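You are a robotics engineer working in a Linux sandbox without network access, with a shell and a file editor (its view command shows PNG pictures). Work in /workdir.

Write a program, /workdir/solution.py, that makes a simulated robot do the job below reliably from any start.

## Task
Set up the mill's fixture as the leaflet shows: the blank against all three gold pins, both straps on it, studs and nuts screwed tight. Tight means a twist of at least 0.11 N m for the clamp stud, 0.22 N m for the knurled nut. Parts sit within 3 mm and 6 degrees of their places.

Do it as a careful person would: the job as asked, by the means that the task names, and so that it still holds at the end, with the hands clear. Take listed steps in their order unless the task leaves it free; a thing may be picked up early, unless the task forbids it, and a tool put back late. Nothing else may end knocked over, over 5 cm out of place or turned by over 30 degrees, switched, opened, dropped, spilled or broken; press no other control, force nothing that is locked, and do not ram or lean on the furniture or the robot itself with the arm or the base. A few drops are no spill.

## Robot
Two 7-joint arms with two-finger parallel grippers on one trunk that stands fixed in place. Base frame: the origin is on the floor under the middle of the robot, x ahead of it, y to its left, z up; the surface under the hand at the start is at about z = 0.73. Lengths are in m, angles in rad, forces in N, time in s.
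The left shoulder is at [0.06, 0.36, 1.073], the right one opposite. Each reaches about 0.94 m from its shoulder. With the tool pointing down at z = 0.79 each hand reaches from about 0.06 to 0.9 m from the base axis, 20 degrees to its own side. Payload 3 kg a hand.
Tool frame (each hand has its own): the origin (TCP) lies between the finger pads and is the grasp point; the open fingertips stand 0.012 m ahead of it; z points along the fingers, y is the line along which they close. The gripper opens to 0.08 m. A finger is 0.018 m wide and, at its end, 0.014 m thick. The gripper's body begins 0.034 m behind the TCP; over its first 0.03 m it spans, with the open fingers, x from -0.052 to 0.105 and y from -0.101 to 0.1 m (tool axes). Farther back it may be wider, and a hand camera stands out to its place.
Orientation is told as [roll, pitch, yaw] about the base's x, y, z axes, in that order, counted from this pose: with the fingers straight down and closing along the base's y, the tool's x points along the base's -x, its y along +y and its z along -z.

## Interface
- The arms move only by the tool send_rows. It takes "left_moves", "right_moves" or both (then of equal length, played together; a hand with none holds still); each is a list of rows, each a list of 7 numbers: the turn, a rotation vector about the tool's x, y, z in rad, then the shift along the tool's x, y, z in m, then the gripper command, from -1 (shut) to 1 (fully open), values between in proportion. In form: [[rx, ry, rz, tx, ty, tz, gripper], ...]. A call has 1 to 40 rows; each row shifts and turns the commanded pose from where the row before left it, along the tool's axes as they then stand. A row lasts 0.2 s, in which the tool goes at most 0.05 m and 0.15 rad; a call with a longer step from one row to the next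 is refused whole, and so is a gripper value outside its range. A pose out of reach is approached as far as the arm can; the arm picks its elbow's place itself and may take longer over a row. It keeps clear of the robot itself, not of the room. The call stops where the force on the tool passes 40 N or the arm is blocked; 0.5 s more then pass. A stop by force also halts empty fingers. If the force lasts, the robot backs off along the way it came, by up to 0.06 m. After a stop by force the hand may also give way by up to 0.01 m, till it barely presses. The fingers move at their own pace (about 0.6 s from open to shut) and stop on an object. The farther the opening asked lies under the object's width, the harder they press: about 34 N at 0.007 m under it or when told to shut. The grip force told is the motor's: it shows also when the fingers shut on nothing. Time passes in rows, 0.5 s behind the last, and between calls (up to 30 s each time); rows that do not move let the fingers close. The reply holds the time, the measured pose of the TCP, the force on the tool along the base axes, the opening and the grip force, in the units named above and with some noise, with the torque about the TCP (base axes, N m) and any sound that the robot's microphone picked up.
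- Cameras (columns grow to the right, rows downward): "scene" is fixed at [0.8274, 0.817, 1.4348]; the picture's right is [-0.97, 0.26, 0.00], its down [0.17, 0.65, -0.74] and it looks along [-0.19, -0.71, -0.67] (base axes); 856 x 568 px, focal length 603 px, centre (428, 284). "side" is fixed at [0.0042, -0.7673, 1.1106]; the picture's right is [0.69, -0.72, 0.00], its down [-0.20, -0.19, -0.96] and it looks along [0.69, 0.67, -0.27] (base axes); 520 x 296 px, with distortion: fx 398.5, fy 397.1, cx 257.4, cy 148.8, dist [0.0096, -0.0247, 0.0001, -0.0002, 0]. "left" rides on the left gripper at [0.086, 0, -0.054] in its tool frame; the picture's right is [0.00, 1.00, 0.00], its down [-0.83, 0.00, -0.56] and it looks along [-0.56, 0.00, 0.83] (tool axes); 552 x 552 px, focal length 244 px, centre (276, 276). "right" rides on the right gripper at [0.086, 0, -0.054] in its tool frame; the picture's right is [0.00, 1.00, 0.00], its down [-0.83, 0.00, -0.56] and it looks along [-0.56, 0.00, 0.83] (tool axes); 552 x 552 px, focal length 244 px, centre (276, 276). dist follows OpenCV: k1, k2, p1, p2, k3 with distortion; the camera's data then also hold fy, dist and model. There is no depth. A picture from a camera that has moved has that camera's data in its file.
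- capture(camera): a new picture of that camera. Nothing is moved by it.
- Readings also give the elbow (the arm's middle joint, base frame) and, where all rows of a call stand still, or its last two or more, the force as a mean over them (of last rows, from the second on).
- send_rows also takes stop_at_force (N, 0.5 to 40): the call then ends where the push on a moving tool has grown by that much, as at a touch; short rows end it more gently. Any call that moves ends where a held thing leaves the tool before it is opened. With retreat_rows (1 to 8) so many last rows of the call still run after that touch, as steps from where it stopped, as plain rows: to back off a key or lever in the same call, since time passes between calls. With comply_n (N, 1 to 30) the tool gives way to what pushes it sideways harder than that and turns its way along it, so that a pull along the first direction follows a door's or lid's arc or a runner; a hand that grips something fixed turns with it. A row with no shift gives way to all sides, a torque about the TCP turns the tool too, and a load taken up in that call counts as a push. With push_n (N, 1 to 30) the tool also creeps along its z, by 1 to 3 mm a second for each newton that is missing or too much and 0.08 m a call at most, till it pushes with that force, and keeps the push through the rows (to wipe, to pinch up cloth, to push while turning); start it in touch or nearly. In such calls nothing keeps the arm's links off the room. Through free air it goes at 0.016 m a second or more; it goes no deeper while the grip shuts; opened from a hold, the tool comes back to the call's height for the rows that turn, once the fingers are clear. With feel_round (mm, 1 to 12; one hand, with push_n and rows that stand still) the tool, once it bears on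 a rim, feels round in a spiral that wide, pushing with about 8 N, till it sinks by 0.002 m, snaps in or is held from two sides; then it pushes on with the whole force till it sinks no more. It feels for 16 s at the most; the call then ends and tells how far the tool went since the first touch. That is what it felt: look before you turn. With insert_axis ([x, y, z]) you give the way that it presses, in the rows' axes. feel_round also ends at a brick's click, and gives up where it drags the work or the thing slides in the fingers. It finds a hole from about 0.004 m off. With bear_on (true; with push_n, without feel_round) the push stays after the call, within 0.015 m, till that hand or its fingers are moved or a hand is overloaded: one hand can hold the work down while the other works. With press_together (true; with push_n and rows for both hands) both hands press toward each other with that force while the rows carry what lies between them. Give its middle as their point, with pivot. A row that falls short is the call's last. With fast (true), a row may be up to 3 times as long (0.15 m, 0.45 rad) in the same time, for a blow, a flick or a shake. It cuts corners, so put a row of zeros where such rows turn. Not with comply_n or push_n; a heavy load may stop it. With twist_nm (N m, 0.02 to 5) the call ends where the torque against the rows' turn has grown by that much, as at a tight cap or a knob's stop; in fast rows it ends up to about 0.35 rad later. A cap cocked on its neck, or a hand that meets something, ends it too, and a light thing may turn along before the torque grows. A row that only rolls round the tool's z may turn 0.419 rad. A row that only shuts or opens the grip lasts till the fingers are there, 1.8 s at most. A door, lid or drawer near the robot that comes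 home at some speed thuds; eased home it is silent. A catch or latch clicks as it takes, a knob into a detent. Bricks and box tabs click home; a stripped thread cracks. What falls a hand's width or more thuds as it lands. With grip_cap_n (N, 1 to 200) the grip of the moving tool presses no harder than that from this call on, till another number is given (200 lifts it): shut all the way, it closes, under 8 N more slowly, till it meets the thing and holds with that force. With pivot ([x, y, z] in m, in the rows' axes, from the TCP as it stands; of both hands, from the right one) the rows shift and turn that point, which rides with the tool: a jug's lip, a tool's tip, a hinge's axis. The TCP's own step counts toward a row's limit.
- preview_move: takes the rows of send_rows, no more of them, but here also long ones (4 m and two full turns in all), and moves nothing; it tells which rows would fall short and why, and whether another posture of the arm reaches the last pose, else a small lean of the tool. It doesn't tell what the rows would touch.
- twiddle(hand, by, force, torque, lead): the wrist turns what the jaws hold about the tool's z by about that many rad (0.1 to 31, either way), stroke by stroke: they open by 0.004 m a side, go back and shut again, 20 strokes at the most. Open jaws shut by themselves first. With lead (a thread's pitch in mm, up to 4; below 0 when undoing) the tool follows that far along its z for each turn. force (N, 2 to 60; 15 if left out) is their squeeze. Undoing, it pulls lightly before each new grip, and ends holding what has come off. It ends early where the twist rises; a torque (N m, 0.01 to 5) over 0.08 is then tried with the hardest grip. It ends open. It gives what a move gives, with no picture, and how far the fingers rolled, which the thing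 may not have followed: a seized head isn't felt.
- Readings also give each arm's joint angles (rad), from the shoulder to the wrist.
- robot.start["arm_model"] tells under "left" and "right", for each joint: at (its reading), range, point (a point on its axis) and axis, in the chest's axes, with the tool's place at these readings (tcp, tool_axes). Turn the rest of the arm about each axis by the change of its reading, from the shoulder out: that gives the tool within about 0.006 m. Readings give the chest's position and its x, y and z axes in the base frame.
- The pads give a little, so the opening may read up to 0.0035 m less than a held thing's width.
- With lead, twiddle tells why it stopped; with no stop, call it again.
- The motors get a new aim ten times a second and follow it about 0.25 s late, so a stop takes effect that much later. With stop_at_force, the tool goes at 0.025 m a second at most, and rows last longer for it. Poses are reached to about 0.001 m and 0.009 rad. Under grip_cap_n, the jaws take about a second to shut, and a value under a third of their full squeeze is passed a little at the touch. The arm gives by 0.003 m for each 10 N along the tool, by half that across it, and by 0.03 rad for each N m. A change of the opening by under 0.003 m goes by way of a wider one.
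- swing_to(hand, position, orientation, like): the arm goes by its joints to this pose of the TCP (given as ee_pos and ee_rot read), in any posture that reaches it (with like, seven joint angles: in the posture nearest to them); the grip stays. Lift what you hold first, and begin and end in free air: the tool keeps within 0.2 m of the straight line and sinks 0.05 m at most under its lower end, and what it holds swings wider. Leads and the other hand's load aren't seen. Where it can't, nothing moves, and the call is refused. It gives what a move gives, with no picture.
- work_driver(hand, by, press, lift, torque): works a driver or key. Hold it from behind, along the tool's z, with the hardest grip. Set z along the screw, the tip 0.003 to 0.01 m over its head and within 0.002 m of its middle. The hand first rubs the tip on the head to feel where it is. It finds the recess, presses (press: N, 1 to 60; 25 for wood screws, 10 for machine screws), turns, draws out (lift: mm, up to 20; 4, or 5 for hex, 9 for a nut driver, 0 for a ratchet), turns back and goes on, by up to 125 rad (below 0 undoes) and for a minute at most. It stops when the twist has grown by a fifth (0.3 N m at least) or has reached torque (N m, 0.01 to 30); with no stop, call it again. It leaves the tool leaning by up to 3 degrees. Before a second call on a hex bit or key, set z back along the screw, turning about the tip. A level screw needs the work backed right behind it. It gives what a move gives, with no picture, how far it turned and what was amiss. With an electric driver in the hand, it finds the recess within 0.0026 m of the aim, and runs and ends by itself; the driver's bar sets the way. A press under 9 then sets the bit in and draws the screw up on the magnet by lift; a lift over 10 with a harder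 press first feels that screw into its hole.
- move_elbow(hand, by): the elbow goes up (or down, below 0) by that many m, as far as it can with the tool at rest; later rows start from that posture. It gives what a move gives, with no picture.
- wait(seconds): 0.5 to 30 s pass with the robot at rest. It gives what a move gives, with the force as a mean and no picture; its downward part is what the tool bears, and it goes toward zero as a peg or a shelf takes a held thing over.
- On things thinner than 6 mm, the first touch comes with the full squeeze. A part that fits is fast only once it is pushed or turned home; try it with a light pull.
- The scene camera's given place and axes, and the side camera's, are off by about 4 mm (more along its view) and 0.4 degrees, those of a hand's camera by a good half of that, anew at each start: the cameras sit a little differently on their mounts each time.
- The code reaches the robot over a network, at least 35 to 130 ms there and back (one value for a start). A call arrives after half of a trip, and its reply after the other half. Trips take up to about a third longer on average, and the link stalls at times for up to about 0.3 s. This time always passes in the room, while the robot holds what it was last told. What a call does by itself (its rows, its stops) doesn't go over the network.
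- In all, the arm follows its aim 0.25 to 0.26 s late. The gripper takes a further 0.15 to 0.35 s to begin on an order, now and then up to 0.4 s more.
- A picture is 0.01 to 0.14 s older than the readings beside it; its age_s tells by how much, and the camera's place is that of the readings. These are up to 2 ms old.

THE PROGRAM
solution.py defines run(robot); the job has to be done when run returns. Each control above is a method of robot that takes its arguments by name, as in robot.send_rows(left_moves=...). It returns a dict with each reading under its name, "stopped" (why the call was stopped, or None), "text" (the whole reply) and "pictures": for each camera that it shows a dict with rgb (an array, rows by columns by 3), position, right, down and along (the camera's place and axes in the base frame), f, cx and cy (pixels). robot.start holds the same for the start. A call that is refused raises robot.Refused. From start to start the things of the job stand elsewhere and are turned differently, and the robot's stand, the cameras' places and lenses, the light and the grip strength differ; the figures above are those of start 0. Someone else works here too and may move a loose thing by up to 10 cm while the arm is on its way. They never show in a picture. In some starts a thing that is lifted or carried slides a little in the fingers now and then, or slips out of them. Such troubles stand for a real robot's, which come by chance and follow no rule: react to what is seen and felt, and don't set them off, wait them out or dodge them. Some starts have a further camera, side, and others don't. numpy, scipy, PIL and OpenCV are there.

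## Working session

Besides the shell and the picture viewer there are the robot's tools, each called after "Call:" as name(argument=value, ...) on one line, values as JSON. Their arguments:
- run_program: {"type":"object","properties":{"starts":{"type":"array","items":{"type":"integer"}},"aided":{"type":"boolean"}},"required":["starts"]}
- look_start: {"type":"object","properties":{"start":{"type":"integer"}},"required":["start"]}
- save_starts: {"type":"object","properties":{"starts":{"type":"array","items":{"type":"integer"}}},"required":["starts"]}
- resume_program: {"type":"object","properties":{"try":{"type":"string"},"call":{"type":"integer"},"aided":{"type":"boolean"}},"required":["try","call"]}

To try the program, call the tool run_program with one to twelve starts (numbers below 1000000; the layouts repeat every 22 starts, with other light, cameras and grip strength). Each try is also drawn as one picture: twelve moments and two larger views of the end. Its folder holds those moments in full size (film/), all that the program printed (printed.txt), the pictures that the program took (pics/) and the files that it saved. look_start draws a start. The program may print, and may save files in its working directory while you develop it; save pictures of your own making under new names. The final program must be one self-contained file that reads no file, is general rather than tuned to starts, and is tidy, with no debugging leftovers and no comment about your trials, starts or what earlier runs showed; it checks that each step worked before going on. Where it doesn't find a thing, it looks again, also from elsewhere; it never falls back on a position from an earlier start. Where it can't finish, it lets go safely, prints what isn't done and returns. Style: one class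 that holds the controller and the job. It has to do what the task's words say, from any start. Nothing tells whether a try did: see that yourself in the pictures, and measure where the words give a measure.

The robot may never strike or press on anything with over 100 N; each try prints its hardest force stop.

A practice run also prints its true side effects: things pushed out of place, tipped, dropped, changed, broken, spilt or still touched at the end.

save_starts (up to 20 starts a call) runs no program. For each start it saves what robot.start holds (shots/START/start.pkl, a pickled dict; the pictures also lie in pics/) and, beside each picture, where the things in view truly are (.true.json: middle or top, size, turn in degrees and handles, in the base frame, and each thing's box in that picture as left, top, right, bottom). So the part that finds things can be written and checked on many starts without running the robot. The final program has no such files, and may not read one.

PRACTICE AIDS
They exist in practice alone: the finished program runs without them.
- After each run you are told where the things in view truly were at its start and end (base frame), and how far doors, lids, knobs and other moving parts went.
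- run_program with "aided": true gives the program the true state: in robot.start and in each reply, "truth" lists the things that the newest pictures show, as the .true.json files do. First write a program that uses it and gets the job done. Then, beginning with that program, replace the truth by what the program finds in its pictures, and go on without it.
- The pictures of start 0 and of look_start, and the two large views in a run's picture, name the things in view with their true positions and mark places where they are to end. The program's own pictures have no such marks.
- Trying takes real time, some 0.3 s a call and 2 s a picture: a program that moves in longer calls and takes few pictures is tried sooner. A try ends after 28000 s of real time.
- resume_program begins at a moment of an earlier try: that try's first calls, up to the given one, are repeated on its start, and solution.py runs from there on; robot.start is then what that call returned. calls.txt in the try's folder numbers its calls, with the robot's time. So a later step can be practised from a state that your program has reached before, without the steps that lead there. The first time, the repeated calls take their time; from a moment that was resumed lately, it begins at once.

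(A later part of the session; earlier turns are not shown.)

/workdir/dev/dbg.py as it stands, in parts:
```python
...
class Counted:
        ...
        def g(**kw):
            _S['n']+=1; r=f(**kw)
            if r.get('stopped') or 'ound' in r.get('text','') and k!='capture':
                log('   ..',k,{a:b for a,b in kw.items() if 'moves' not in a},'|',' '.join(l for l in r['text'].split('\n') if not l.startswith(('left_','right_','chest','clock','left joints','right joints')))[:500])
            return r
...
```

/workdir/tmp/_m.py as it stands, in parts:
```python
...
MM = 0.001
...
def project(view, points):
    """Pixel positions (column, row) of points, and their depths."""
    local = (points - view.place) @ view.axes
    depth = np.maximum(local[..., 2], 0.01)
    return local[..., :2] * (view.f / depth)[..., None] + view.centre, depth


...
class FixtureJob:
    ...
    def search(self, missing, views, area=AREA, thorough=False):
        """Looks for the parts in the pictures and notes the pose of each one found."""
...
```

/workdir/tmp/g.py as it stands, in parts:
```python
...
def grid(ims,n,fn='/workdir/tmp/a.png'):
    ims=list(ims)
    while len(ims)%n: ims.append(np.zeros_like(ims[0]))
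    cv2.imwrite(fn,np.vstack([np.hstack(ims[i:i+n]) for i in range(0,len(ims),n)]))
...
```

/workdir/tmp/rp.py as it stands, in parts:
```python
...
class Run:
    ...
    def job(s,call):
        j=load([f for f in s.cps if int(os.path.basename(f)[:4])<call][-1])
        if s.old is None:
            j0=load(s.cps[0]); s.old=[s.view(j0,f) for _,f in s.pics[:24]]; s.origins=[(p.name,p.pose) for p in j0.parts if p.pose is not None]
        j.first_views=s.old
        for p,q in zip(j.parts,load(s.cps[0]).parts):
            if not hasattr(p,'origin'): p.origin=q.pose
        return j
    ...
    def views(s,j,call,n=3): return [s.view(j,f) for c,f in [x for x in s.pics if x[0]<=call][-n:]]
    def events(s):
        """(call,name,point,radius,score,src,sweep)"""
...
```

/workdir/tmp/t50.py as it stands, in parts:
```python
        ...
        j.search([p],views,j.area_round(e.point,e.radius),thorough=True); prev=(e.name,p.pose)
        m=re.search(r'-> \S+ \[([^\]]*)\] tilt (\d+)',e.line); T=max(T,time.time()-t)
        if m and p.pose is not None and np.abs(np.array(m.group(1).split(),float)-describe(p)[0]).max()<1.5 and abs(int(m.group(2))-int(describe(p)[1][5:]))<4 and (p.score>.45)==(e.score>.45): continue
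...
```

Call:
run_program(starts=[56,57,58,59,60,61,62,63,64,65,66,67])

```text
start 56: the program ran to its end; ended at 748 s after 350 calls; force stops 0; side effects: none; picture: runs/025_start56/film.png
truly, at the start (base frame, m): rest button middle [0.676, 0.441, 0.743], turned -146.0 degrees; locating pin middle [0.619, 0.472, 0.752], turned 107.0 degrees; rest button middle [0.518, 0.278, 0.743], turned -119.0 degrees; locating pin middle [0.68, 0.354, 0.76], turned -90.0 degrees; rest button middle [0.578, 0.145, 0.743], turned -90.0 degrees; locating pin middle [0.68, 0.306, 0.76], turned -90.0 degrees; datum ball middle [0.547, 0.068, 0.755], turned 81.0 degrees; setting block middle [0.881, -0.496, 0.746], turned -91.0 degrees; flat blank middle [0.605, -0.195, 0.744], turned 99.0 degrees; heel post middle [0.517, 0.371, 0.757], turned 17.0 degrees; toe strap middle [0.686, -0.333, 0.737], turned 38.0 degrees; thick washer middle [0.78, -0.193, 0.752], turned -90.0 degrees; heel post middle [0.557, 0.426, 0.74], turned 90.0 degrees; toe strap middle [0.656, -0.468, 0.737], turned -42.0 degrees; thick washer middle [0.78, -0.239, 0.752], turned -90.0 degrees; clamp stud middle [0.732, 0.402, 0.782], turned -90.0 degrees
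truly, at the end (base frame, m): rest button middle [0.729, 0.078, 0.791], turned -125.0 degrees; locating pin middle [0.748, 0.0, 0.8], turned 30.0 degrees; rest button middle [0.715, -0.018, 0.791], turned -103.0 degrees; locating pin middle [0.749, 0.06, 0.8], turned -64.0 degrees; rest button middle [0.701, 0.078, 0.791], turned 150.0 degrees; locating pin middle [0.696, 0.137, 0.738], turned 76.0 degrees; datum ball middle [0.547, 0.068, 0.755], turned 81.0 degrees; setting block middle [0.881, -0.496, 0.746], turned -91.0 degrees; flat blank middle [0.605, -0.195, 0.744], turned 99.0 degrees; heel post middle [0.517, 0.371, 0.757], turned 17.0 degrees; toe strap middle [0.686, -0.333, 0.737], turned 38.0 degrees; thick washer middle [0.78, -0.193, 0.752], turned -90.0 degrees; heel post middle [0.557, 0.426, 0.74], turned 90.0 degrees; toe strap middle [0.656, -0.468, 0.737], turned -42.0 degrees; thick washer middle [0.78, -0.239, 0.752], turned -90.0 degrees; clamp stud middle [0.715, 0.123, 0.822], turned 134.0 degrees
Not finished: a pin cannot be found. Still loose: blank, strap, strap, block, nut, nut, post, post, pin, ball, washer, washer.

start 57: the program ran to its end; ended at 341 s after 140 calls; force stops 0; side effects: none; picture: runs/025_start57/film.png
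truly, at the start (base frame, m): rest button middle [0.8, 0.288, 0.743], turned 6.0 degrees; locating pin middle [0.68, 0.402, 0.76], turned -90.0 degrees; rest button middle [0.659, 0.455, 0.743], turned 101.0 degrees; locating pin middle [0.68, 0.354, 0.76], turned -90.0 degrees; rest button middle [0.571, 0.218, 0.743], turned -54.0 degrees; locating pin middle [0.676, 0.215, 0.752], turned 109.0 degrees; datum ball middle [0.811, 0.137, 0.755], turned 105.0 degrees; setting block middle [0.853, -0.205, 0.741], turned -128.0 degrees; flat blank middle [0.573, -0.159, 0.744], turned 16.0 degrees; heel post middle [0.576, 0.122, 0.757], turned 35.0 degrees; toe strap middle [0.6, -0.296, 0.737], turned 20.0 degrees; thick washer middle [0.78, -0.193, 0.752], turned -90.0 degrees; heel post middle [0.617, 0.464, 0.757], turned -112.0 degrees; toe strap middle [0.599, -0.433, 0.737], turned 160.0 degrees; thick washer middle [0.78, -0.239, 0.752], turned -90.0 degrees; clamp stud middle [0.732, 0.402, 0.782], turned -90.0 degrees
truly, at the end (base frame, m): rest button middle [0.8, 0.288, 0.743], turned 6.0 degrees; locating pin middle [0.68, 0.402, 0.76], turned -90.0 degrees; rest button middle [0.659, 0.455, 0.743], turned 101.0 degrees; locating pin middle [0.68, 0.354, 0.76], turned -90.0 degrees; rest button middle [0.571, 0.218, 0.743], turned -54.0 degrees; locating pin middle [0.676, 0.215, 0.752], turned 109.0 degrees; datum ball middle [0.811, 0.137, 0.755], turned 105.0 degrees; setting block middle [0.853, -0.205, 0.741], turned -128.0 degrees; flat blank middle [0.573, -0.159, 0.744], turned 16.0 degrees; heel post middle [0.576, 0.122, 0.757], turned 35.0 degrees; toe strap middle [0.6, -0.296, 0.737], turned 20.0 degrees; thick washer middle [0.78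, -0.193, 0.752], turned -90.0 degrees; heel post middle [0.617, 0.464, 0.757], turned -112.0 degrees; toe strap middle [0.599, -0.433, 0.737], turned 160.0 degrees; thick washer middle [0.78, -0.239, 0.752], turned -90.0 degrees; clamp stud middle [0.716, 0.19, 0.745], turned 1.0 degrees
Not finished: no grip takes a stud to its place. Still loose: blank, strap, strap, block, nut, nut, post, post, pin, pin, pin, button, button, button, stud, ball, washer, washer.

start 58: the program ran to its end; ended at 699 s after 338 calls; force stops 0; side effects: fx pin0 on the floor; picture: runs/025_start58/film.png
truly, at the start (base frame, m): rest button middle [0.624, 0.526, 0.743], turned 73.0 degrees; locating pin middle [0.679, 0.569, 0.752], turned -93.0 degrees; rest button middle [0.726, 0.394, 0.743], turned -62.0 degrees; locating pin middle [0.63, 0.404, 0.76], turned -90.0 degrees; rest button middle [0.863, 0.315, 0.743], turned 123.0 degrees; locating pin middle [0.63, 0.356, 0.76], turned -90.0 degrees; datum ball middle [0.78, 0.04, 0.755], turned 81.0 degrees; setting block middle [0.786, -0.2, 0.747], turned -162.0 degrees; flat blank middle [0.597, -0.122, 0.744], turned 0.0 degrees; heel post middle [0.9, 0.365, 0.757], turned 59.0 degrees; toe strap middle [0.592, -0.259, 0.737], turned -5.0 degrees; thick washer middle [0.73, -0.143, 0.752], turned -90.0 degrees; heel post middle [0.59, 0.256, 0.757], turned -44.0 degrees; toe strap middle [0.569, -0.387, 0.737], turned 63.0 degrees; thick washer middle [0.732, -0.217, 0.744], turned -91.0 degrees; clamp stud middle [0.682, 0.452, 0.782], turned -90.0 degrees
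truly, at the end (base frame, m): rest button middle [0.651, 0.128, 0.791], turned -27.0 degrees; locating pin middle [0.563, 0.535, 0.008], turned 165.0 degrees; rest button middle [0.679, 0.128, 0.791], turned -127.0 degrees; locating pin middle [0.698, 0.11, 0.8], turned -72.0 degrees; rest button middle [0.665, 0.032, 0.791], turned 5.0 degrees; locating pin middle [0.698, 0.05, 0.8], turned -138.0 degrees; datum ball middle [0.78, 0.04, 0.755], turned 81.0 degrees; setting block middle [0.786, -0.2, 0.747], turned -162.0 degrees; flat blank middle [0.597, -0.122, 0.744], turned 0.0 degrees; heel post middle [0.9, 0.365, 0.757], turned 59.0 degrees; toe strap middle [0.592, -0.259, 0.737], turned -5.0 degrees; thick washer middle [0.73, -0.143, 0.752], turned -90.0 degrees; heel post middle [0.59, 0.256, 0.757], turned -44.0 degrees; toe strap middle [0.569, -0.387, 0.737], turned 63.0 degrees; thick washer middle [0.732, -0.217, 0.744], turned -91.0 degrees; clamp stud middle [0.665, -0.013, 0.822], turned 9.0 degrees
Not finished: a pin cannot be found. Still loose: blank, strap, strap, block, nut, nut, post, post, pin, ball, washer, washer.

start 59: the program ran to its end; ended at 845 s after 382 calls; force stops 2, the hardest at 44 N; side effects: none; picture: runs/025_start59/film.png
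truly, at the start (base frame, m): rest button middle [0.559, 0.163, 0.743], turned -19.0 degrees; locating pin middle [0.679, 0.542, 0.752], turned 44.0 degrees; rest button middle [0.684, 0.247, 0.743], turned 49.0 degrees; locating pin middle [0.63, 0.404, 0.76], turned -90.0 degrees; rest button middle [0.783, 0.436, 0.743], turned 15.0 degrees; locating pin middle [0.63, 0.356, 0.76], turned -90.0 degrees; datum ball middle [0.492, 0.218, 0.755], turned 71.0 degrees; setting block middle [0.792, -0.158, 0.746], turned -42.0 degrees; flat blank middle [0.583, -0.131, 0.744], turned 48.0 degrees; heel post middle [0.524, 0.406, 0.757], turned -126.0 degrees; toe strap middle [0.632, -0.298, 0.737], turned -12.0 degrees; thick washer middle [0.73, -0.143, 0.752], turned -90.0 degrees; heel post middle [0.581, 0.239, 0.74], turned -179.0 degrees; toe strap middle [0.507, -0.302, 0.737], turned 26.0 degrees; thick washer middle [0.732, -0.212, 0.744], turned -87.0 degrees; clamp stud middle [0.682, 0.452, 0.782], turned -90.0 degrees
truly, at the end (base frame, m): rest button middle [0.499, -0.215, 0.767], turned -60.0 degrees; locating pin middle [0.679, 0.542, 0.752], turned 44.0 degrees; rest button middle [0.665, 0.032, 0.791], turned 5.0 degrees; locating pin middle [0.63, 0.404, 0.76], turned -90.0 degrees; rest button middle [0.783, 0.436, 0.743], turned 15.0 degrees; locating pin middle [0.63, 0.356, 0.76], turned -90.0 degrees; datum ball middle [0.492, 0.218, 0.755], turned 71.0 degrees; setting block middle [0.792, -0.158, 0.746], turned -42.0 degrees; flat blank middle [0.514, -0.186, 0.744], turned 49.0 degrees; heel post middle [0.524, 0.406, 0.757], turned -126.0 degrees; toe strap middle [0.632, -0.298, 0.737], turned -12.0 degrees; thick washer middle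 [0.73, -0.143, 0.752], turned -90.0 degrees; heel post middle [0.581, 0.239, 0.74], turned -179.0 degrees; toe strap middle [0.507, -0.302, 0.737], turned 26.0 degrees; thick washer middle [0.732, -0.212, 0.744], turned -87.0 degrees; clamp stud middle [0.665, -0.013, 0.822], turned 39.0 degrees
Not finished: a button cannot be found. Still loose: blank, strap, strap, block, nut, nut, post, post, pin, pin, pin, button, button, ball, washer, washer.

start 60: the program ran to its end; ended at 1876 s after 858 calls; force stops 0; side effects: none; picture: runs/025_start60/film.png
truly, at the start (base frame, m): rest button middle [0.563, 0.398, 0.743], turned 66.0 degrees; locating pin middle [0.615, 0.401, 0.752], turned 158.0 degrees; rest button middle [0.434, 0.141, 0.743], turned 81.0 degrees; locating pin middle [0.58, 0.304, 0.76], turned -90.0 degrees; rest button middle [0.432, 0.031, 0.743], turned -149.0 degrees; locating pin middle [0.58, 0.256, 0.76], turned -90.0 degrees; datum ball middle [0.51, 0.1, 0.755], turned -104.0 degrees; setting block middle [0.807, -0.494, 0.746], turned 62.0 degrees; flat blank middle [0.488, -0.226, 0.744], turned -32.0 degrees; heel post middle [0.694, 0.198, 0.757], turned -91.0 degrees; toe strap middle [0.525, -0.34, 0.737], turned 2.0 degrees; thick washer middle [0.68, -0.243, 0.752], turned -90.0 degrees; heel post middle [0.707, 0.363, 0.74], turned 91.0 degrees; toe strap middle [0.488, -0.501, 0.737], turned 134.0 degrees; thick washer middle [0.68, -0.289, 0.752], turned -90.0 degrees; clamp stud middle [0.632, 0.352, 0.782], turned -90.0 degrees
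truly, at the end (base frame, m): rest button middle [0.629, 0.028, 0.791], turned 84.0 degrees; locating pin middle [0.649, -0.05, 0.8], turned 68.0 degrees; rest button middle [0.601, 0.028, 0.791], turned -59.0 degrees; locating pin middle [0.649, 0.01, 0.8], turned 169.0 degrees; rest button middle [0.615, -0.068, 0.791], turned 150.0 degrees; locating pin middle [0.631, 0.049, 0.8], turned -107.0 degrees; datum ball middle [0.563, 0.055, 0.803], turned 77.0 degrees; setting block middle [0.563, -0.092, 0.796], turned -90.0 degrees; flat blank middle [0.616, -0.019, 0.818], turned -90.0 degrees; heel post middle [0.615, -0.147, 0.805], turned -117.0 degrees; toe strap middle [0.616, 0.075, 0.839], turned 90.0 degrees; thick washer middle [0.615, 0.073, 0.848], turned -109.0 degrees; heel post middle [0.615, 0.107, 0.805], turned -47.0 degrees; toe strap middle [0.614, -0.112, 0.839], turned -92.0 degrees; thick washer middle [0.615, -0.113, 0.848], turned -80.0 degrees; clamp stud middle [0.615, 0.073, 0.822], turned 34.0 degrees
The fixture is set up.

start 61: the program ran to its end; ended at 1963 s after 868 calls; force stops 0; side effects: none; picture: runs/025_start61/film.png
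truly, at the start (base frame, m): rest button middle [0.679, 0.394, 0.743], turned -43.0 degrees; locating pin middle [0.58, 0.502, 0.76], turned -90.0 degrees; rest button middle [0.488, 0.56, 0.739], turned -160.0 degrees; locating pin middle [0.58, 0.454, 0.76], turned -90.0 degrees; rest button middle [0.749, 0.462, 0.743], turned -94.0 degrees; locating pin middle [0.556, 0.312, 0.752], turned -136.0 degrees; datum ball middle [0.478, 0.393, 0.755], turned 0.0 degrees; setting block middle [0.786, -0.173, 0.746], turned -145.0 degrees; flat blank middle [0.566, -0.076, 0.744], turned 120.0 degrees; heel post middle [0.504, 0.177, 0.757], turned 117.0 degrees; toe strap middle [0.46, -0.116, 0.737], turned -109.0 degrees; thick washer middle [0.68, -0.093, 0.752], turned -90.0 degrees; heel post middle [0.452, 0.157, 0.757], turned -87.0 degrees; toe strap middle [0.535, -0.303, 0.737], turned -76.0 degrees; thick washer middle [0.68, -0.139, 0.752], turned -90.0 degrees; clamp stud middle [0.632, 0.502, 0.782], turned -90.0 degrees
truly, at the end (base frame, m): rest button middle [0.629, 0.178, 0.791], turned -98.0 degrees; locating pin middle [0.649, 0.1, 0.8], turned -169.0 degrees; rest button middle [0.615, 0.082, 0.791], turned -43.0 degrees; locating pin middle [0.649, 0.16, 0.8], turned -53.0 degrees; rest button middle [0.601, 0.178, 0.791], turned 142.0 degrees; locating pin middle [0.631, 0.199, 0.8], turned -151.0 degrees; datum ball middle [0.563, 0.205, 0.803], turned -107.0 degrees; setting block middle [0.563, 0.058, 0.796], turned -90.0 degrees; flat blank middle [0.616, 0.131, 0.818], turned 90.0 degrees; heel post middle [0.615, 0.003, 0.805], turned 40.0 degrees; toe strap middle [0.614, 0.038, 0.839], turned -90.0 degrees; thick washer middle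 [0.615, 0.223, 0.848], turned -116.0 degrees; heel post middle [0.615, 0.257, 0.805], turned 18.0 degrees; toe strap middle [0.616, 0.224, 0.839], turned 90.0 degrees; thick washer middle [0.614, 0.037, 0.848], turned -53.0 degrees; clamp stud middle [0.615, 0.223, 0.822], turned 45.0 degrees
Not finished: a nut cannot be found. Still loose: nut, nut.

start 62: the program ran to its end; ended at 2162 s after 960 calls; force stops 0; side effects: none; picture: runs/025_start62/film.png
truly, at the start (base frame, m): rest button middle [0.687, 0.279, 0.743], turned 69.0 degrees; locating pin middle [0.58, 0.452, 0.76], turned -90.0 degrees; rest button middle [0.441, 0.309, 0.743], turned 163.0 degrees; locating pin middle [0.58, 0.404, 0.76], turned -90.0 degrees; rest button middle [0.466, 0.383, 0.743], turned 134.0 degrees; locating pin middle [0.509, 0.26, 0.752], turned 9.0 degrees; datum ball middle [0.784, 0.32, 0.755], turned 69.0 degrees; setting block middle [0.616, -0.199, 0.746], turned 48.0 degrees; flat blank middle [0.48, -0.045, 0.744], turned -34.0 degrees; heel post middle [0.431, 0.514, 0.757], turned -46.0 degrees; toe strap middle [0.489, -0.165, 0.737], turned -21.0 degrees; thick washer middle [0.68, -0.143, 0.752], turned -90.0 degrees; heel post middle [0.762, 0.117, 0.757], turned 41.0 degrees; toe strap middle [0.572, -0.37, 0.737], turned -87.0 degrees; thick washer middle [0.68, -0.189, 0.752], turned -90.0 degrees; clamp stud middle [0.632, 0.452, 0.782], turned -90.0 degrees
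truly, at the end (base frame, m): rest button middle [0.615, 0.032, 0.791], turned -4.0 degrees; locating pin middle [0.649, 0.11, 0.8], turned -75.0 degrees; rest button middle [0.601, 0.128, 0.791], turned 94.0 degrees; locating pin middle [0.649, 0.05, 0.8], turned -167.0 degrees; rest button middle [0.629, 0.128, 0.791], turned 103.0 degrees; locating pin middle [0.631, 0.149, 0.8], turned 20.0 degrees; datum ball middle [0.563, 0.155, 0.803], turned 83.0 degrees; setting block middle [0.563, 0.008, 0.796], turned 90.0 degrees; flat blank middle [0.616, 0.081, 0.818], turned -90.0 degrees; heel post middle [0.615, 0.207, 0.805], turned -101.0 degrees; toe strap middle [0.615, -0.013, 0.839], turned -90.0 degrees; thick washer middle [0.615, -0.013, 0.848], turned -78.0 degrees; heel post middle [0.615, -0.047, 0.805], turned 35.0 degrees; toe strap middle [0.615, 0.173, 0.839], turned 90.0 degrees; clamp stud middle [0.615, 0.173, 0.822], turned 39.0 degrees; knurled nut middle [0.615, -0.013, 0.861], turned 77.0 degrees
The fixture is set up.

start 63: the program ran to its end; ended at 1015 s after 434 calls; force stops 0; side effects: none; picture: runs/025_start63/film.png
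truly, at the start (base frame, m): rest button middle [0.411, 0.525, 0.743], turned 53.0 degrees; locating pin middle [0.668, 0.517, 0.752], turned -88.0 degrees; rest button middle [0.682, 0.239, 0.743], turned 114.0 degrees; locating pin middle [0.49, 0.431, 0.752], turned 98.0 degrees; rest button middle [0.507, 0.174, 0.743], turned -179.0 degrees; locating pin middle [0.58, 0.356, 0.76], turned -90.0 degrees; datum ball middle [0.514, 0.5, 0.755], turned 43.0 degrees; setting block middle [0.538, -0.379, 0.746], turned -127.0 degrees; flat blank middle [0.476, -0.037, 0.744], turned -50.0 degrees; heel post middle [0.704, 0.397, 0.74], turned -90.0 degrees; toe strap middle [0.491, -0.202, 0.737], turned -45.0 degrees; thick washer middle [0.68, -0.143, 0.752], turned -90.0 degrees; heel post middle [0.632, 0.554, 0.757], turned 87.0 degrees; toe strap middle [0.473, -0.355, 0.737], turned 107.0 degrees; thick washer middle [0.68, -0.189, 0.752], turned -90.0 degrees; clamp stud middle [0.632, 0.452, 0.782], turned -90.0 degrees
truly, at the end (base frame, m): rest button middle [0.601, 0.128, 0.791], turned -56.0 degrees; locating pin middle [0.668, 0.517, 0.752], turned -88.0 degrees; rest button middle [0.647, -0.028, 0.739], turned 97.0 degrees; locating pin middle [0.49, 0.431, 0.752], turned 98.0 degrees; rest button middle [0.615, 0.032, 0.791], turned -97.0 degrees; locating pin middle [0.58, 0.356, 0.76], turned -90.0 degrees; datum ball middle [0.514, 0.5, 0.755], turned 43.0 degrees; setting block middle [0.538, -0.379, 0.746], turned -127.0 degrees; flat blank middle [0.476, -0.037, 0.744], turned -50.0 degrees; heel post middle [0.704, 0.397, 0.74], turned -90.0 degrees; toe strap middle [0.491, -0.202, 0.737], turned -45.0 degrees; thick washer middle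 [0.68, -0.143, 0.752], turned -90.0 degrees; heel post middle [0.632, 0.554, 0.757], turned 87.0 degrees; toe strap middle [0.473, -0.355, 0.737], turned 107.0 degrees; thick washer middle [0.68, -0.189, 0.752], turned -90.0 degrees; clamp stud middle [0.615, 0.173, 0.822], turned 20.0 degrees
Not finished: a button cannot be found. Still loose: blank, strap, strap, block, nut, nut, post, post, pin, pin, pin, button, ball, washer, washer.

start 64: the program ran to its end; ended at 964 s after 442 calls; force stops 0; side effects: none; picture: runs/025_start64/film.png
truly, at the start (base frame, m): rest button middle [0.943, 0.386, 0.743], turned 108.0 degrees; locating pin middle [0.776, 0.603, 0.752], turned 54.0 degrees; rest button middle [0.828, 0.534, 0.743], turned -105.0 degrees; locating pin middle [0.68, 0.454, 0.76], turned -90.0 degrees; rest button middle [0.664, 0.294, 0.743], turned -91.0 degrees; locating pin middle [0.68, 0.406, 0.76], turned -90.0 degrees; datum ball middle [0.55, 0.391, 0.755], turned 19.0 degrees; setting block middle [0.718, -0.185, 0.746], turned 129.0 degrees; flat blank middle [0.68, -0.087, 0.744], turned -151.0 degrees; heel post middle [0.582, 0.273, 0.757], turned 132.0 degrees; toe strap middle [0.62, -0.209, 0.737], turned -177.0 degrees; thick washer middle [0.78, -0.093, 0.752], turned -90.0 degrees; heel post middle [0.845, 0.353, 0.757], turned 146.0 degrees; toe strap middle [0.609, -0.326, 0.737], turned 62.0 degrees; thick washer middle [0.777, -0.163, 0.744], turned -88.0 degrees; clamp stud middle [0.732, 0.502, 0.782], turned -90.0 degrees
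truly, at the end (base frame, m): rest button middle [0.715, 0.082, 0.791], turned -34.0 degrees; locating pin middle [0.748, 0.16, 0.8], turned 56.0 degrees; rest button middle [0.729, 0.178, 0.791], turned -14.0 degrees; locating pin middle [0.731, 0.198, 0.8], turned -101.0 degrees; rest button middle [0.701, 0.178, 0.791], turned 24.0 degrees; locating pin middle [0.749, 0.1, 0.8], turned -169.0 degrees; datum ball middle [0.663, 0.205, 0.803], turned 42.0 degrees; setting block middle [0.663, 0.058, 0.796], turned -90.0 degrees; flat blank middle [0.677, 0.11, 0.817], turned -85.0 degrees; heel post middle [0.715, 0.257, 0.805], turned -110.0 degrees; toe strap middle [0.62, -0.209, 0.737], turned -177.0 degrees; thick washer middle [0.78, -0.093, 0.752], turned -90.0 degrees; heel post middle [0.715, 0.003, 0.805], turned 175.0 degrees; toe strap middle [0.609, -0.326, 0.737], turned 62.0 degrees; thick washer middle [0.777, -0.163, 0.744], turned -88.0 degrees; clamp stud middle [0.715, 0.037, 0.822], turned 25.0 degrees
Not finished: no grip takes a block to its place. Still loose: blank, strap, strap, block, nut, nut, washer, washer.

start 65: the program ran to its end; ended at 568 s after 245 calls; force stops 0; side effects: none; picture: runs/025_start65/film.png
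truly, at the start (base frame, m): rest button middle [0.58, 0.283, 0.743], turned -137.0 degrees; locating pin middle [0.49, 0.369, 0.752], turned -3.0 degrees; rest button middle [0.763, 0.544, 0.743], turned -11.0 degrees; locating pin middle [0.63, 0.454, 0.76], turned -90.0 degrees; rest button middle [0.645, 0.594, 0.743], turned -130.0 degrees; locating pin middle [0.681, 0.294, 0.752], turned 88.0 degrees; datum ball middle [0.568, 0.58, 0.755], turned 10.0 degrees; setting block middle [0.767, 0.018, 0.746], turned -117.0 degrees; flat blank middle [0.536, -0.018, 0.744], turned 51.0 degrees; heel post middle [0.507, 0.121, 0.757], turned 46.0 degrees; toe strap middle [0.578, -0.152, 0.737], turned -12.0 degrees; thick washer middle [0.73, -0.093, 0.752], turned -90.0 degrees; heel post middle [0.536, 0.335, 0.757], turned -13.0 degrees; toe strap middle [0.554, -0.24, 0.737], turned -150.0 degrees; thick washer middle [0.734, -0.155, 0.749], turned -92.0 degrees; clamp stud middle [0.682, 0.502, 0.782], turned -90.0 degrees
truly, at the end (base frame, m): rest button middle [0.574, 0.258, 0.739], turned 169.0 degrees; locating pin middle [0.49, 0.369, 0.752], turned -3.0 degrees; rest button middle [0.665, 0.082, 0.791], turned 67.0 degrees; locating pin middle [0.63, 0.454, 0.76], turned -90.0 degrees; rest button middle [0.679, 0.178, 0.791], turned 155.0 degrees; locating pin middle [0.681, 0.294, 0.752], turned 88.0 degrees; datum ball middle [0.568, 0.58, 0.755], turned 10.0 degrees; setting block middle [0.767, 0.018, 0.746], turned -117.0 degrees; flat blank middle [0.536, -0.018, 0.744], turned 51.0 degrees; heel post middle [0.507, 0.121, 0.757], turned 46.0 degrees; toe strap middle [0.578, -0.152, 0.737], turned -12.0 degrees; thick washer middle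 [0.73, -0.093, 0.752], turned -90.0 degrees; heel post middle [0.536, 0.335, 0.757], turned -13.0 degrees; toe strap middle [0.554, -0.24, 0.737], turned -150.0 degrees; thick washer middle [0.734, -0.155, 0.749], turned -92.0 degrees; clamp stud middle [0.665, 0.037, 0.822], turned -7.0 degrees
Not finished: no grip takes a button to its place. Still loose: blank, strap, strap, block, nut, nut, post, post, pin, pin, pin, button, ball, washer, washer.

start 66: the program ran to its end; ended at 1213 s after 555 calls; force stops 0; side effects: none; picture: runs/025_start66/film.png
truly, at the start (base frame, m): rest button middle [0.514, 0.111, 0.743], turned 119.0 degrees; locating pin middle [0.56, 0.381, 0.738], turned -90.0 degrees; rest button middle [0.641, 0.494, 0.743], turned 75.0 degrees; locating pin middle [0.68, 0.354, 0.76], turned -90.0 degrees; rest button middle [0.78, 0.306, 0.743], turned -44.0 degrees; locating pin middle [0.623, 0.168, 0.752], turned -102.0 degrees; datum ball middle [0.825, 0.377, 0.755], turned -145.0 degrees; setting block middle [0.866, -0.13, 0.746], turned -122.0 degrees; flat blank middle [0.587, -0.131, 0.744], turned -172.0 degrees; heel post middle [0.789, 0.474, 0.757], turned -24.0 degrees; toe strap middle [0.568, -0.32, 0.737], turned -178.0 degrees; thick washer middle [0.78, -0.193, 0.752], turned -90.0 degrees; heel post middle [0.605, -0.049, 0.757], turned 176.0 degrees; toe strap middle [0.614, -0.469, 0.737], turned -129.0 degrees; thick washer middle [0.784, -0.262, 0.744], turned -90.0 degrees; clamp stud middle [0.732, 0.402, 0.782], turned -90.0 degrees
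truly, at the end (base frame, m): rest button middle [0.701, 0.078, 0.791], turned 40.0 degrees; locating pin middle [0.748, 0.0, 0.8], turned -28.0 degrees; rest button middle [0.715, -0.018, 0.791], turned 55.0 degrees; locating pin middle [0.731, 0.099, 0.8], turned -88.0 degrees; rest button middle [0.729, 0.078, 0.791], turned -108.0 degrees; locating pin middle [0.749, 0.06, 0.8], turned -131.0 degrees; datum ball middle [0.825, 0.377, 0.755], turned -145.0 degrees; setting block middle [0.866, -0.13, 0.746], turned -122.0 degrees; flat blank middle [0.587, -0.131, 0.744], turned -172.0 degrees; heel post middle [0.758, 0.163, 0.74], turned 158.0 degrees; toe strap middle [0.568, -0.32, 0.737], turned -178.0 degrees; thick washer middle [0.78, -0.193, 0.752], turned -90.0 degrees; heel post middle [0.715, -0.097, 0.805], turned -175.0 degrees; toe strap middle [0.614, -0.469, 0.737], turned -129.0 degrees; thick washer middle [0.784, -0.262, 0.744], turned -90.0 degrees; clamp stud middle [0.715, -0.063, 0.822], turned -80.0 degrees
Not finished: a post cannot be found. Still loose: blank, strap, strap, block, nut, nut, ball, washer, washer.

start 67: the program ran to its end; ended at 1829 s after 818 calls; force stops 0; side effects: none; picture: runs/025_start67/film.png
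truly, at the start (base frame, m): rest button middle [0.615, 0.315, 0.743], turned -68.0 degrees; locating pin middle [0.58, 0.252, 0.76], turned -90.0 degrees; rest button middle [0.439, -0.116, 0.743], turned -97.0 degrees; locating pin middle [0.58, 0.204, 0.76], turned -90.0 degrees; rest button middle [0.679, 0.171, 0.743], turned -81.0 degrees; locating pin middle [0.461, 0.035, 0.752], turned 16.0 degrees; datum ball middle [0.58, 0.375, 0.755], turned -9.0 degrees; setting block middle [0.59, -0.542, 0.746], turned -169.0 degrees; flat blank middle [0.498, -0.305, 0.744], turned 117.0 degrees; heel post middle [0.443, 0.182, 0.757], turned 110.0 degrees; toe strap middle [0.547, -0.419, 0.737], turned 180.0 degrees; thick washer middle [0.68, -0.343, 0.752], turned -90.0 degrees; heel post middle [0.658, 0.044, 0.757], turned 145.0 degrees; toe strap middle [0.472, -0.518, 0.737], turned 55.0 degrees; thick washer middle [0.68, -0.389, 0.752], turned -90.0 degrees; clamp stud middle [0.632, 0.252, 0.782], turned -90.0 degrees
truly, at the end (base frame, m): locating pin middle [0.649, -0.09, 0.8], turned -37.0 degrees; rest button middle [0.601, -0.072, 0.791], turned -102.0 degrees; locating pin middle [0.631, -0.051, 0.8], turned -124.0 degrees; rest button middle [0.615, -0.168, 0.791], turned -134.0 degrees; locating pin middle [0.649, -0.15, 0.8], turned -79.0 degrees; datum ball middle [0.563, -0.045, 0.803], turned -101.0 degrees; setting block middle [0.563, -0.192, 0.796], turned -90.0 degrees; flat blank middle [0.616, -0.119, 0.818], turned -90.0 degrees; heel post middle [0.615, -0.247, 0.805], turned 87.0 degrees; toe strap middle [0.615, -0.214, 0.839], turned -90.0 degrees; thick washer middle [0.77, -0.247, 0.732], turned -143.0 degrees; heel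 post middle [0.615, 0.007, 0.805], turned 158.0 degrees; toe strap middle [0.614, -0.026, 0.839], turned 90.0 degrees; thick washer middle [0.615, -0.027, 0.848], turned 46.0 degrees; clamp stud middle [0.615, -0.213, 0.822], turned -125.0 degrees; knurled nut middle [0.63, -0.367, 0.742], turned -126.0 degrees
Not finished: no grip takes a washer to its place. Still loose: nut, nut, washer.
```

```bash
cd /workdir; grep -c FORCED runs/025_*/log.txt | sed 's/runs.025_start//; s/.log.txt//' | tr '\n' ' '; echo; for s in 56 57 58 59 61 63 64 65 66 67; do echo "== $s"; W=135 tmp/L 025_start$s | grep -E "FORCED|inspect|DRAG|TROUBLE|stray |MOVE|gripped|LOST|SET" | tac | awk '{print} /FORCED/{exit}' | tac | grep -v LOST | sed 's/strays \[\]//; s/\.[0-9]\+\([] ]\)/&/g' | head -9; done
```

```text
56:2 57:1 58:2 59:2 60:9 61:7 62:5 63:1 64:2 65:1 66:5 67:7 
== 56
274 583.5 FORCED DROP pin row 6 of 19 [739.1 198.9 878.9]
283 602.9 inspect pin [738.66 199.59 760.99] 0.05 -> 0 None 
289 617.2 inspect pin [738.66 199.59 760.99] 0.16 -> 0 None 
348 741.3 inspect pin [ 735.61 -669.51 752.58] 0.05 -> 0.31 [ 718.57 -676.61 752.58] tilt 23 
348 741.3 TROUBLE a pin cannot be found
== 57
112 240.6 FORCED DROP stud row 18 of 22 [714.4 123.8 882.1]
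127 270.0 inspect stud [714.52 124.15 856.29] 0.05 -> 0 None 
133 291.6 inspect stud [714.52 124.15 856.29] 0.16 -> 0.42 [716.47 188.99 745.42] tilt 81 
139 327.6 inspect stud [716.47 188.99 745.42] 0.05 -> 0.68 [716.02 187.6 744.78] tilt 104 
139 327.6 DRAG stud None
139 327.6 TROUBLE no grip takes a stud to its place
== 58
253 512.5 FORCED DROP pin row 3 of 30 [680.2 509.9 813.1]
262 531.3 inspect pin [678.81 511.77 760.45] 0.05 -> 0 None 
268 544.8 inspect pin [678.81 511.77 760.45] 0.16 -> 0.28 [682.17 361.6 773.17] tilt 172 
274 558.5 inspect pin [682.17 361.6 773.17] 0.05 -> 0 None 
305 621.8 inspect pin [ 551.97 -522.18 752.04] 0.05 -> 0.32 [ 538.23 -523.68 752.04] tilt 23 
337 691.9 inspect pin [ 532. -688.44 752.04] 0.05 -> 0.29 [ 557.88 -690.77 738.25] tilt 90 
337 691.9 TROUBLE a pin cannot be found
== 59
231 512.8 FORCED DROP button row 13 of 17 [662.8 28.8 857.8]
246 542.4 inspect button [663.77 34.08 841.87] 0.05 -> 0.90 [690.23 0.81 790.77] tilt 0 
246 542.4 MOVE button left final risk 1.10 grasp 0.58 18 [-1.22 0. 28.89] tilts [10. 10.] from [683.92 247. 729.77] to [664.74 32.89 77
252 557.9 gripped 17.10 18 [-0.5, -0.8, -0.3] 25.50
261 572.4 MOVE button left final risk 1.10 grasp 0.58 18 [ 1.22 0. 28.89] tilts [10. 10.] from [690.23 0.81 777.77] to [650.81 128.5 77
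266 583.8 gripped 16.80 18 [-0.1, -0.1, -0.4] 26.70
269 589.6 SET DOWN button [505. -60. 729.77]
282 614.7 inspect button [505. -60. 742.77] 0.05 -> 0.85 [513.67 -48.29 742.77] tilt 180 
282 614.7 MOVE button right relay risk 9.53 grasp 1.58 18 [-6.46 0. 10.73] tilts [38. 21.68] from [513.67 -48.29 755.77] to [ 502.22 -2
== 61
779 1763.2 FORCED DROP nut row 9 of 35 [ 708.5 -175.6 802.5]
788 1778.9 inspect nut [ 708.36 -176.15 760.82] 0.05 -> 0 None 
794 1793.7 inspect nut [ 708.36 -176.15 760.82] 0.16 -> 0.33 [ 714.23 -175.09 757.01] tilt 30 
800 1808.7 inspect nut [ 714.23 -175.09 757.01] 0.05 -> 0 None 
832 1878.8 inspect nut [ 470.69 -688.08 747.91] 0.05 -> 0.30 [ 485.47 -652.99 747.66] tilt 67 
865 1953.3 inspect nut [ 502.11 -561.23 747.91] 0.05 -> 0.34 [ 470.54 -523. 747.9 ] tilt 90 
865 1953.3 TROUBLE a nut cannot be found
== 63
165 365.9 FORCED DROP button row 11 of 18 [644. 69.2 848.5]
174 386.7 inspect button [640.39 63.85 761.02] 0.05 -> 0 None 
180 400.8 inspect button [640.39 63.85 761.02] 0.16 -> 0.80 [723.84 -6.59 739.82] tilt 90 
186 414.8 inspect button [723.84 -6.59 739.82] 0.05 -> 0.81 [723.96 -6.45 739.82] tilt 90 
186 414.8 MOVE button left final risk 0.85 grasp 0.58 18 [ 1.22 0. 28.89] tilts [10. 10.] from [410.57 525.44 731.02] to [600.5 127.82 
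191 432.1 gripped 16.60 18 [-0.3, -0.1, 1.5] 31.20
200 448.4 MOVE button right final risk 0.80 grasp 0.38 18 [ 0. 0. 29.5] tilts [0. 0.] from [506.45 175.02 731.02] to [614.6 32.24 779.0
206 471.2 gripped 16.80 18 [0.0, -0.8, 0.2] 31.40
215 484.6 DRAG button ('right', np.float64(14.354251058097406), 28, array([ 7.65, -18.48, 0. ]), np.False_)
== 64
396 821.5 FORCED DROP blank row 14 of 21 [724.4 107.1 914.7]
411 855.0 inspect blank [724.58 108.61 898.06] 0.05 -> 0.64 [675.63 109.88 823.41] tilt 18 
417 880.4 inspect blank [724.58 108.61 898.06] 0.16 -> 0.74 [677.7 110.01 817.22] tilt 13 
423 902.6 inspect blank [677.7 110.01 817.22] 0.05 -> 0.80 [677.73 110.18 817.22] tilt 13 
441 947.7 inspect block [662.61 58.65 796.36] 0.05 -> 0.79 [663.67 59.2 796.36] tilt 0 
441 947.7 DRAG block None
441 947.7 TROUBLE no grip takes a block to its place
== 65
205 475.7 FORCED DROP button row 2 of 16 [591.5 271.4 846. ]
214 493.5 inspect button [591.89 270.8 760.31] 0.05 -> 0.80 [573.56 258.14 739.1 ] tilt 90 
214 493.5 MOVE button left final risk 0.38 grasp 0.38 18 [ 0. 0. 29.5] tilts [0.01 0. ] from [644.37 593.83 730.31] to [678.81 177.45 7
219 508.9 gripped 17.20 18 [-0.7, -0.8, -0.2] 21.90
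228 524.8 MOVE button left final risk 0.52 grasp 0.38 18 [ 0. 0. 29.5] tilts [0. 0.] from [761.76 543.81 730.31] to [664.6 81.88 778.31
233 538.9 gripped 17.10 18 [0.1, 0.2, 0.1] 21.90
242 554.9 DRAG button None
242 554.9 TROUBLE no grip takes a button to its place
== 66
463 1024.4 FORCED DROP post row 16 of 24 [720.1 173.9 918.6]
478 1056.4 inspect post [720.62 173.26 899.72] 0.05 -> 0.35 [749.39 179.26 740.52] tilt 90 
484 1070.2 inspect post [720.62 173.26 899.72] 0.16 -> 0.38 [777.69 168.14 740.52] tilt 90 
490 1084.7 inspect post [777.69 168.14 740.52] 0.05 -> 0.33 [763.91 181.84 756.92] tilt 23 
522 1147.6 inspect post [750.64 173.88 740.52] 0.05 -> 0.36 [777.38 168.63 740.51] tilt 90 
554 1208.2 inspect post [759.55 163.62 740.52] 0.05 -> 0.33 [760.08 185.37 756.92] tilt 23 
554 1208.2 TROUBLE a post cannot be found
== 67
782 1750.8 FORCED DROP washer row 12 of 16 [ 679.8 -388.2 789.7]
791 1766.5 inspect washer [ 679.79 -388.19 760.87] 0.05 -> 0.38 [ 682.98 -392.84 753.37] tilt 0 
797 1781.8 inspect washer [ 679.79 -388.19 760.87] 0.16 -> 0.50 [ 683.26 -392.49 750.04] tilt 23 
803 1798.2 inspect washer [ 683.26 -392.49 750.04] 0.05 -> 0.47 [ 684.05 -393.74 753.07] tilt 42 
803 1798.2 MOVE washer right final risk 1.03 grasp 0.35 26 [ 0. 0. 13.] tilts [42.19 0. ] from [ 682.92 -392.51 751.22] to [615. -26.68
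808 1808.8 gripped 24.40 26 [0.1, -0.4, 0.4] 37.80
817 1823.6 DRAG washer None
817 1823.6 TROUBLE no grip takes a washer to its place
```

```bash
cd /workdir/tmp; export OMP_NUM_THREADS=1 OPENBLAS_NUM_THREADS=1; cat > t58.py <<'EOF'
from rp import *
ims=[]
for a in sys.argv[1:]:
    run,call,*pt=a.split(':'); r=Run(run); e=[e for e in r.events() if e.call==int(call)][0]; j=r.job(e.call-4)
    m=re.search(r'-> \S+ \[([^\]]*)\]',e.line); P=np.array(pt,float)*MM if pt else np.array(m.group(1).split(),float)*MM if m else e.point
    for v in r.views(j,e.call):
        u,d=project(v,P); k=int(v.f/d*.06); im=cv2.resize(cv2.getRectSubPix(v.rgb,(2*k,2*k),tuple(map(float,u)))[::-1,::-1,::-1],(270,270),interpolation=cv2.INTER_CUBIC)
        im=np.ascontiguousarray(im); cv2.putText(im,a[9:],(3,14),0,.45,(0,255,255)); ims.append(im)
g.grid(ims,6)
EOF
python t58.py 025_start57:139 025_start61:800 025_start65:214 025_start66:490:758:163:740 025_start67:803 025_start63:186; W=160 ./L 025_start63 DRAG | grep -v search | head -12;  W=160 ./L 025_start67 | tail -14 | grep -v search
```

```text
215 484.6 DRAG button ('right', np.float64(14.354251058097406), 28, array([ 7.65, -18.48, 0. ]), np.False_)
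217 494.8 hover button score 0.45 moved [-0.01 -1.68 -0. ] 1.72
219 498.1 down [-1.77 0.22 -0.44] [0.4, -0.4, 0.3]
220 499.8 gripped 27.20 28 [-0.1, -0.3, 1.1] 10.30
225 511.4 elbow right [ 0.2 0.94 0.42 1.23 -0.38 1.06 -1.11]
230 519.5 inspect button [732.98 -25.48 741.82] 0.05 -> 0.82 [733.6 -26.69 739.8 ] tilt 90 strays []
230 519.5 DRAG button ('right', np.float64(11.22035772767381), 28, array([ -0., -45., 0.]), np.False_)
232 529.8 hover button score 0.52 moved [-0.09 0.47 -0. ] 0.86
234 533.2 down [-0.75 0.77 -0.3 ] [0.5, 0.2, 0.2]
235 534.8 gripped 27.30 28 [1.1, 0.1, 0.2] 11.20
244 554.3 inspect button [733.1 -70.99 741. ] 0.05 -> 0.83 [733.22 -72.03 739.78] tilt 90 strays []
244 554.3 DRAG button ('right', np.float64(11.67156140113076), 28, array([ 0., 20., 0.]), np.False_)
797 1781.8 inspect washer [ 679.79 -388.19 760.87] 0.16 -> 0.50 [ 683.26 -392.49 750.04] tilt 23 strays []
803 1798.2 inspect washer [ 683.26 -392.49 750.04] 0.05 -> 0.47 [ 684.05 -393.74 753.07] tilt 42 strays []
803 1798.2 MOVE washer right final risk 1.03 grasp 0.35 26 [ 0. 0. 13.] tilts [42.19 0. ] from [ 682.92 -392.51 751.22] to [615. -26.68 846.87] shift [0. 0. 0.]
805 1804.4 hover washer score 0.61 moved [ 0.06 -0.24 0. ] 0.30
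807 1807.8 down [-0.16 0.9 0.35] [-0.5, -0.3, -0.4]
808 1808.8 gripped 24.40 26 [0.1, -0.4, 0.4] 37.80
809 1810.6 lifted 24.40 [-0.1, 0.9, -0.8]
811 1816.5 held washer edges 0.55 0.59 shift [-0.19 0.02 -0.35] turn 0.31 w 24.40
814 1819.6 touch 7.80 [ 0.51 -0.08] [-0.2, 0.3, -0.2]
817 1823.6 placed washer 1 edges [ 0.6 0.39 -0.11] off [-0.13 0.1 1.36] 0.00
817 1823.6 DRAG washer None
817 1823.6 TROUBLE no grip takes a washer to its place
```

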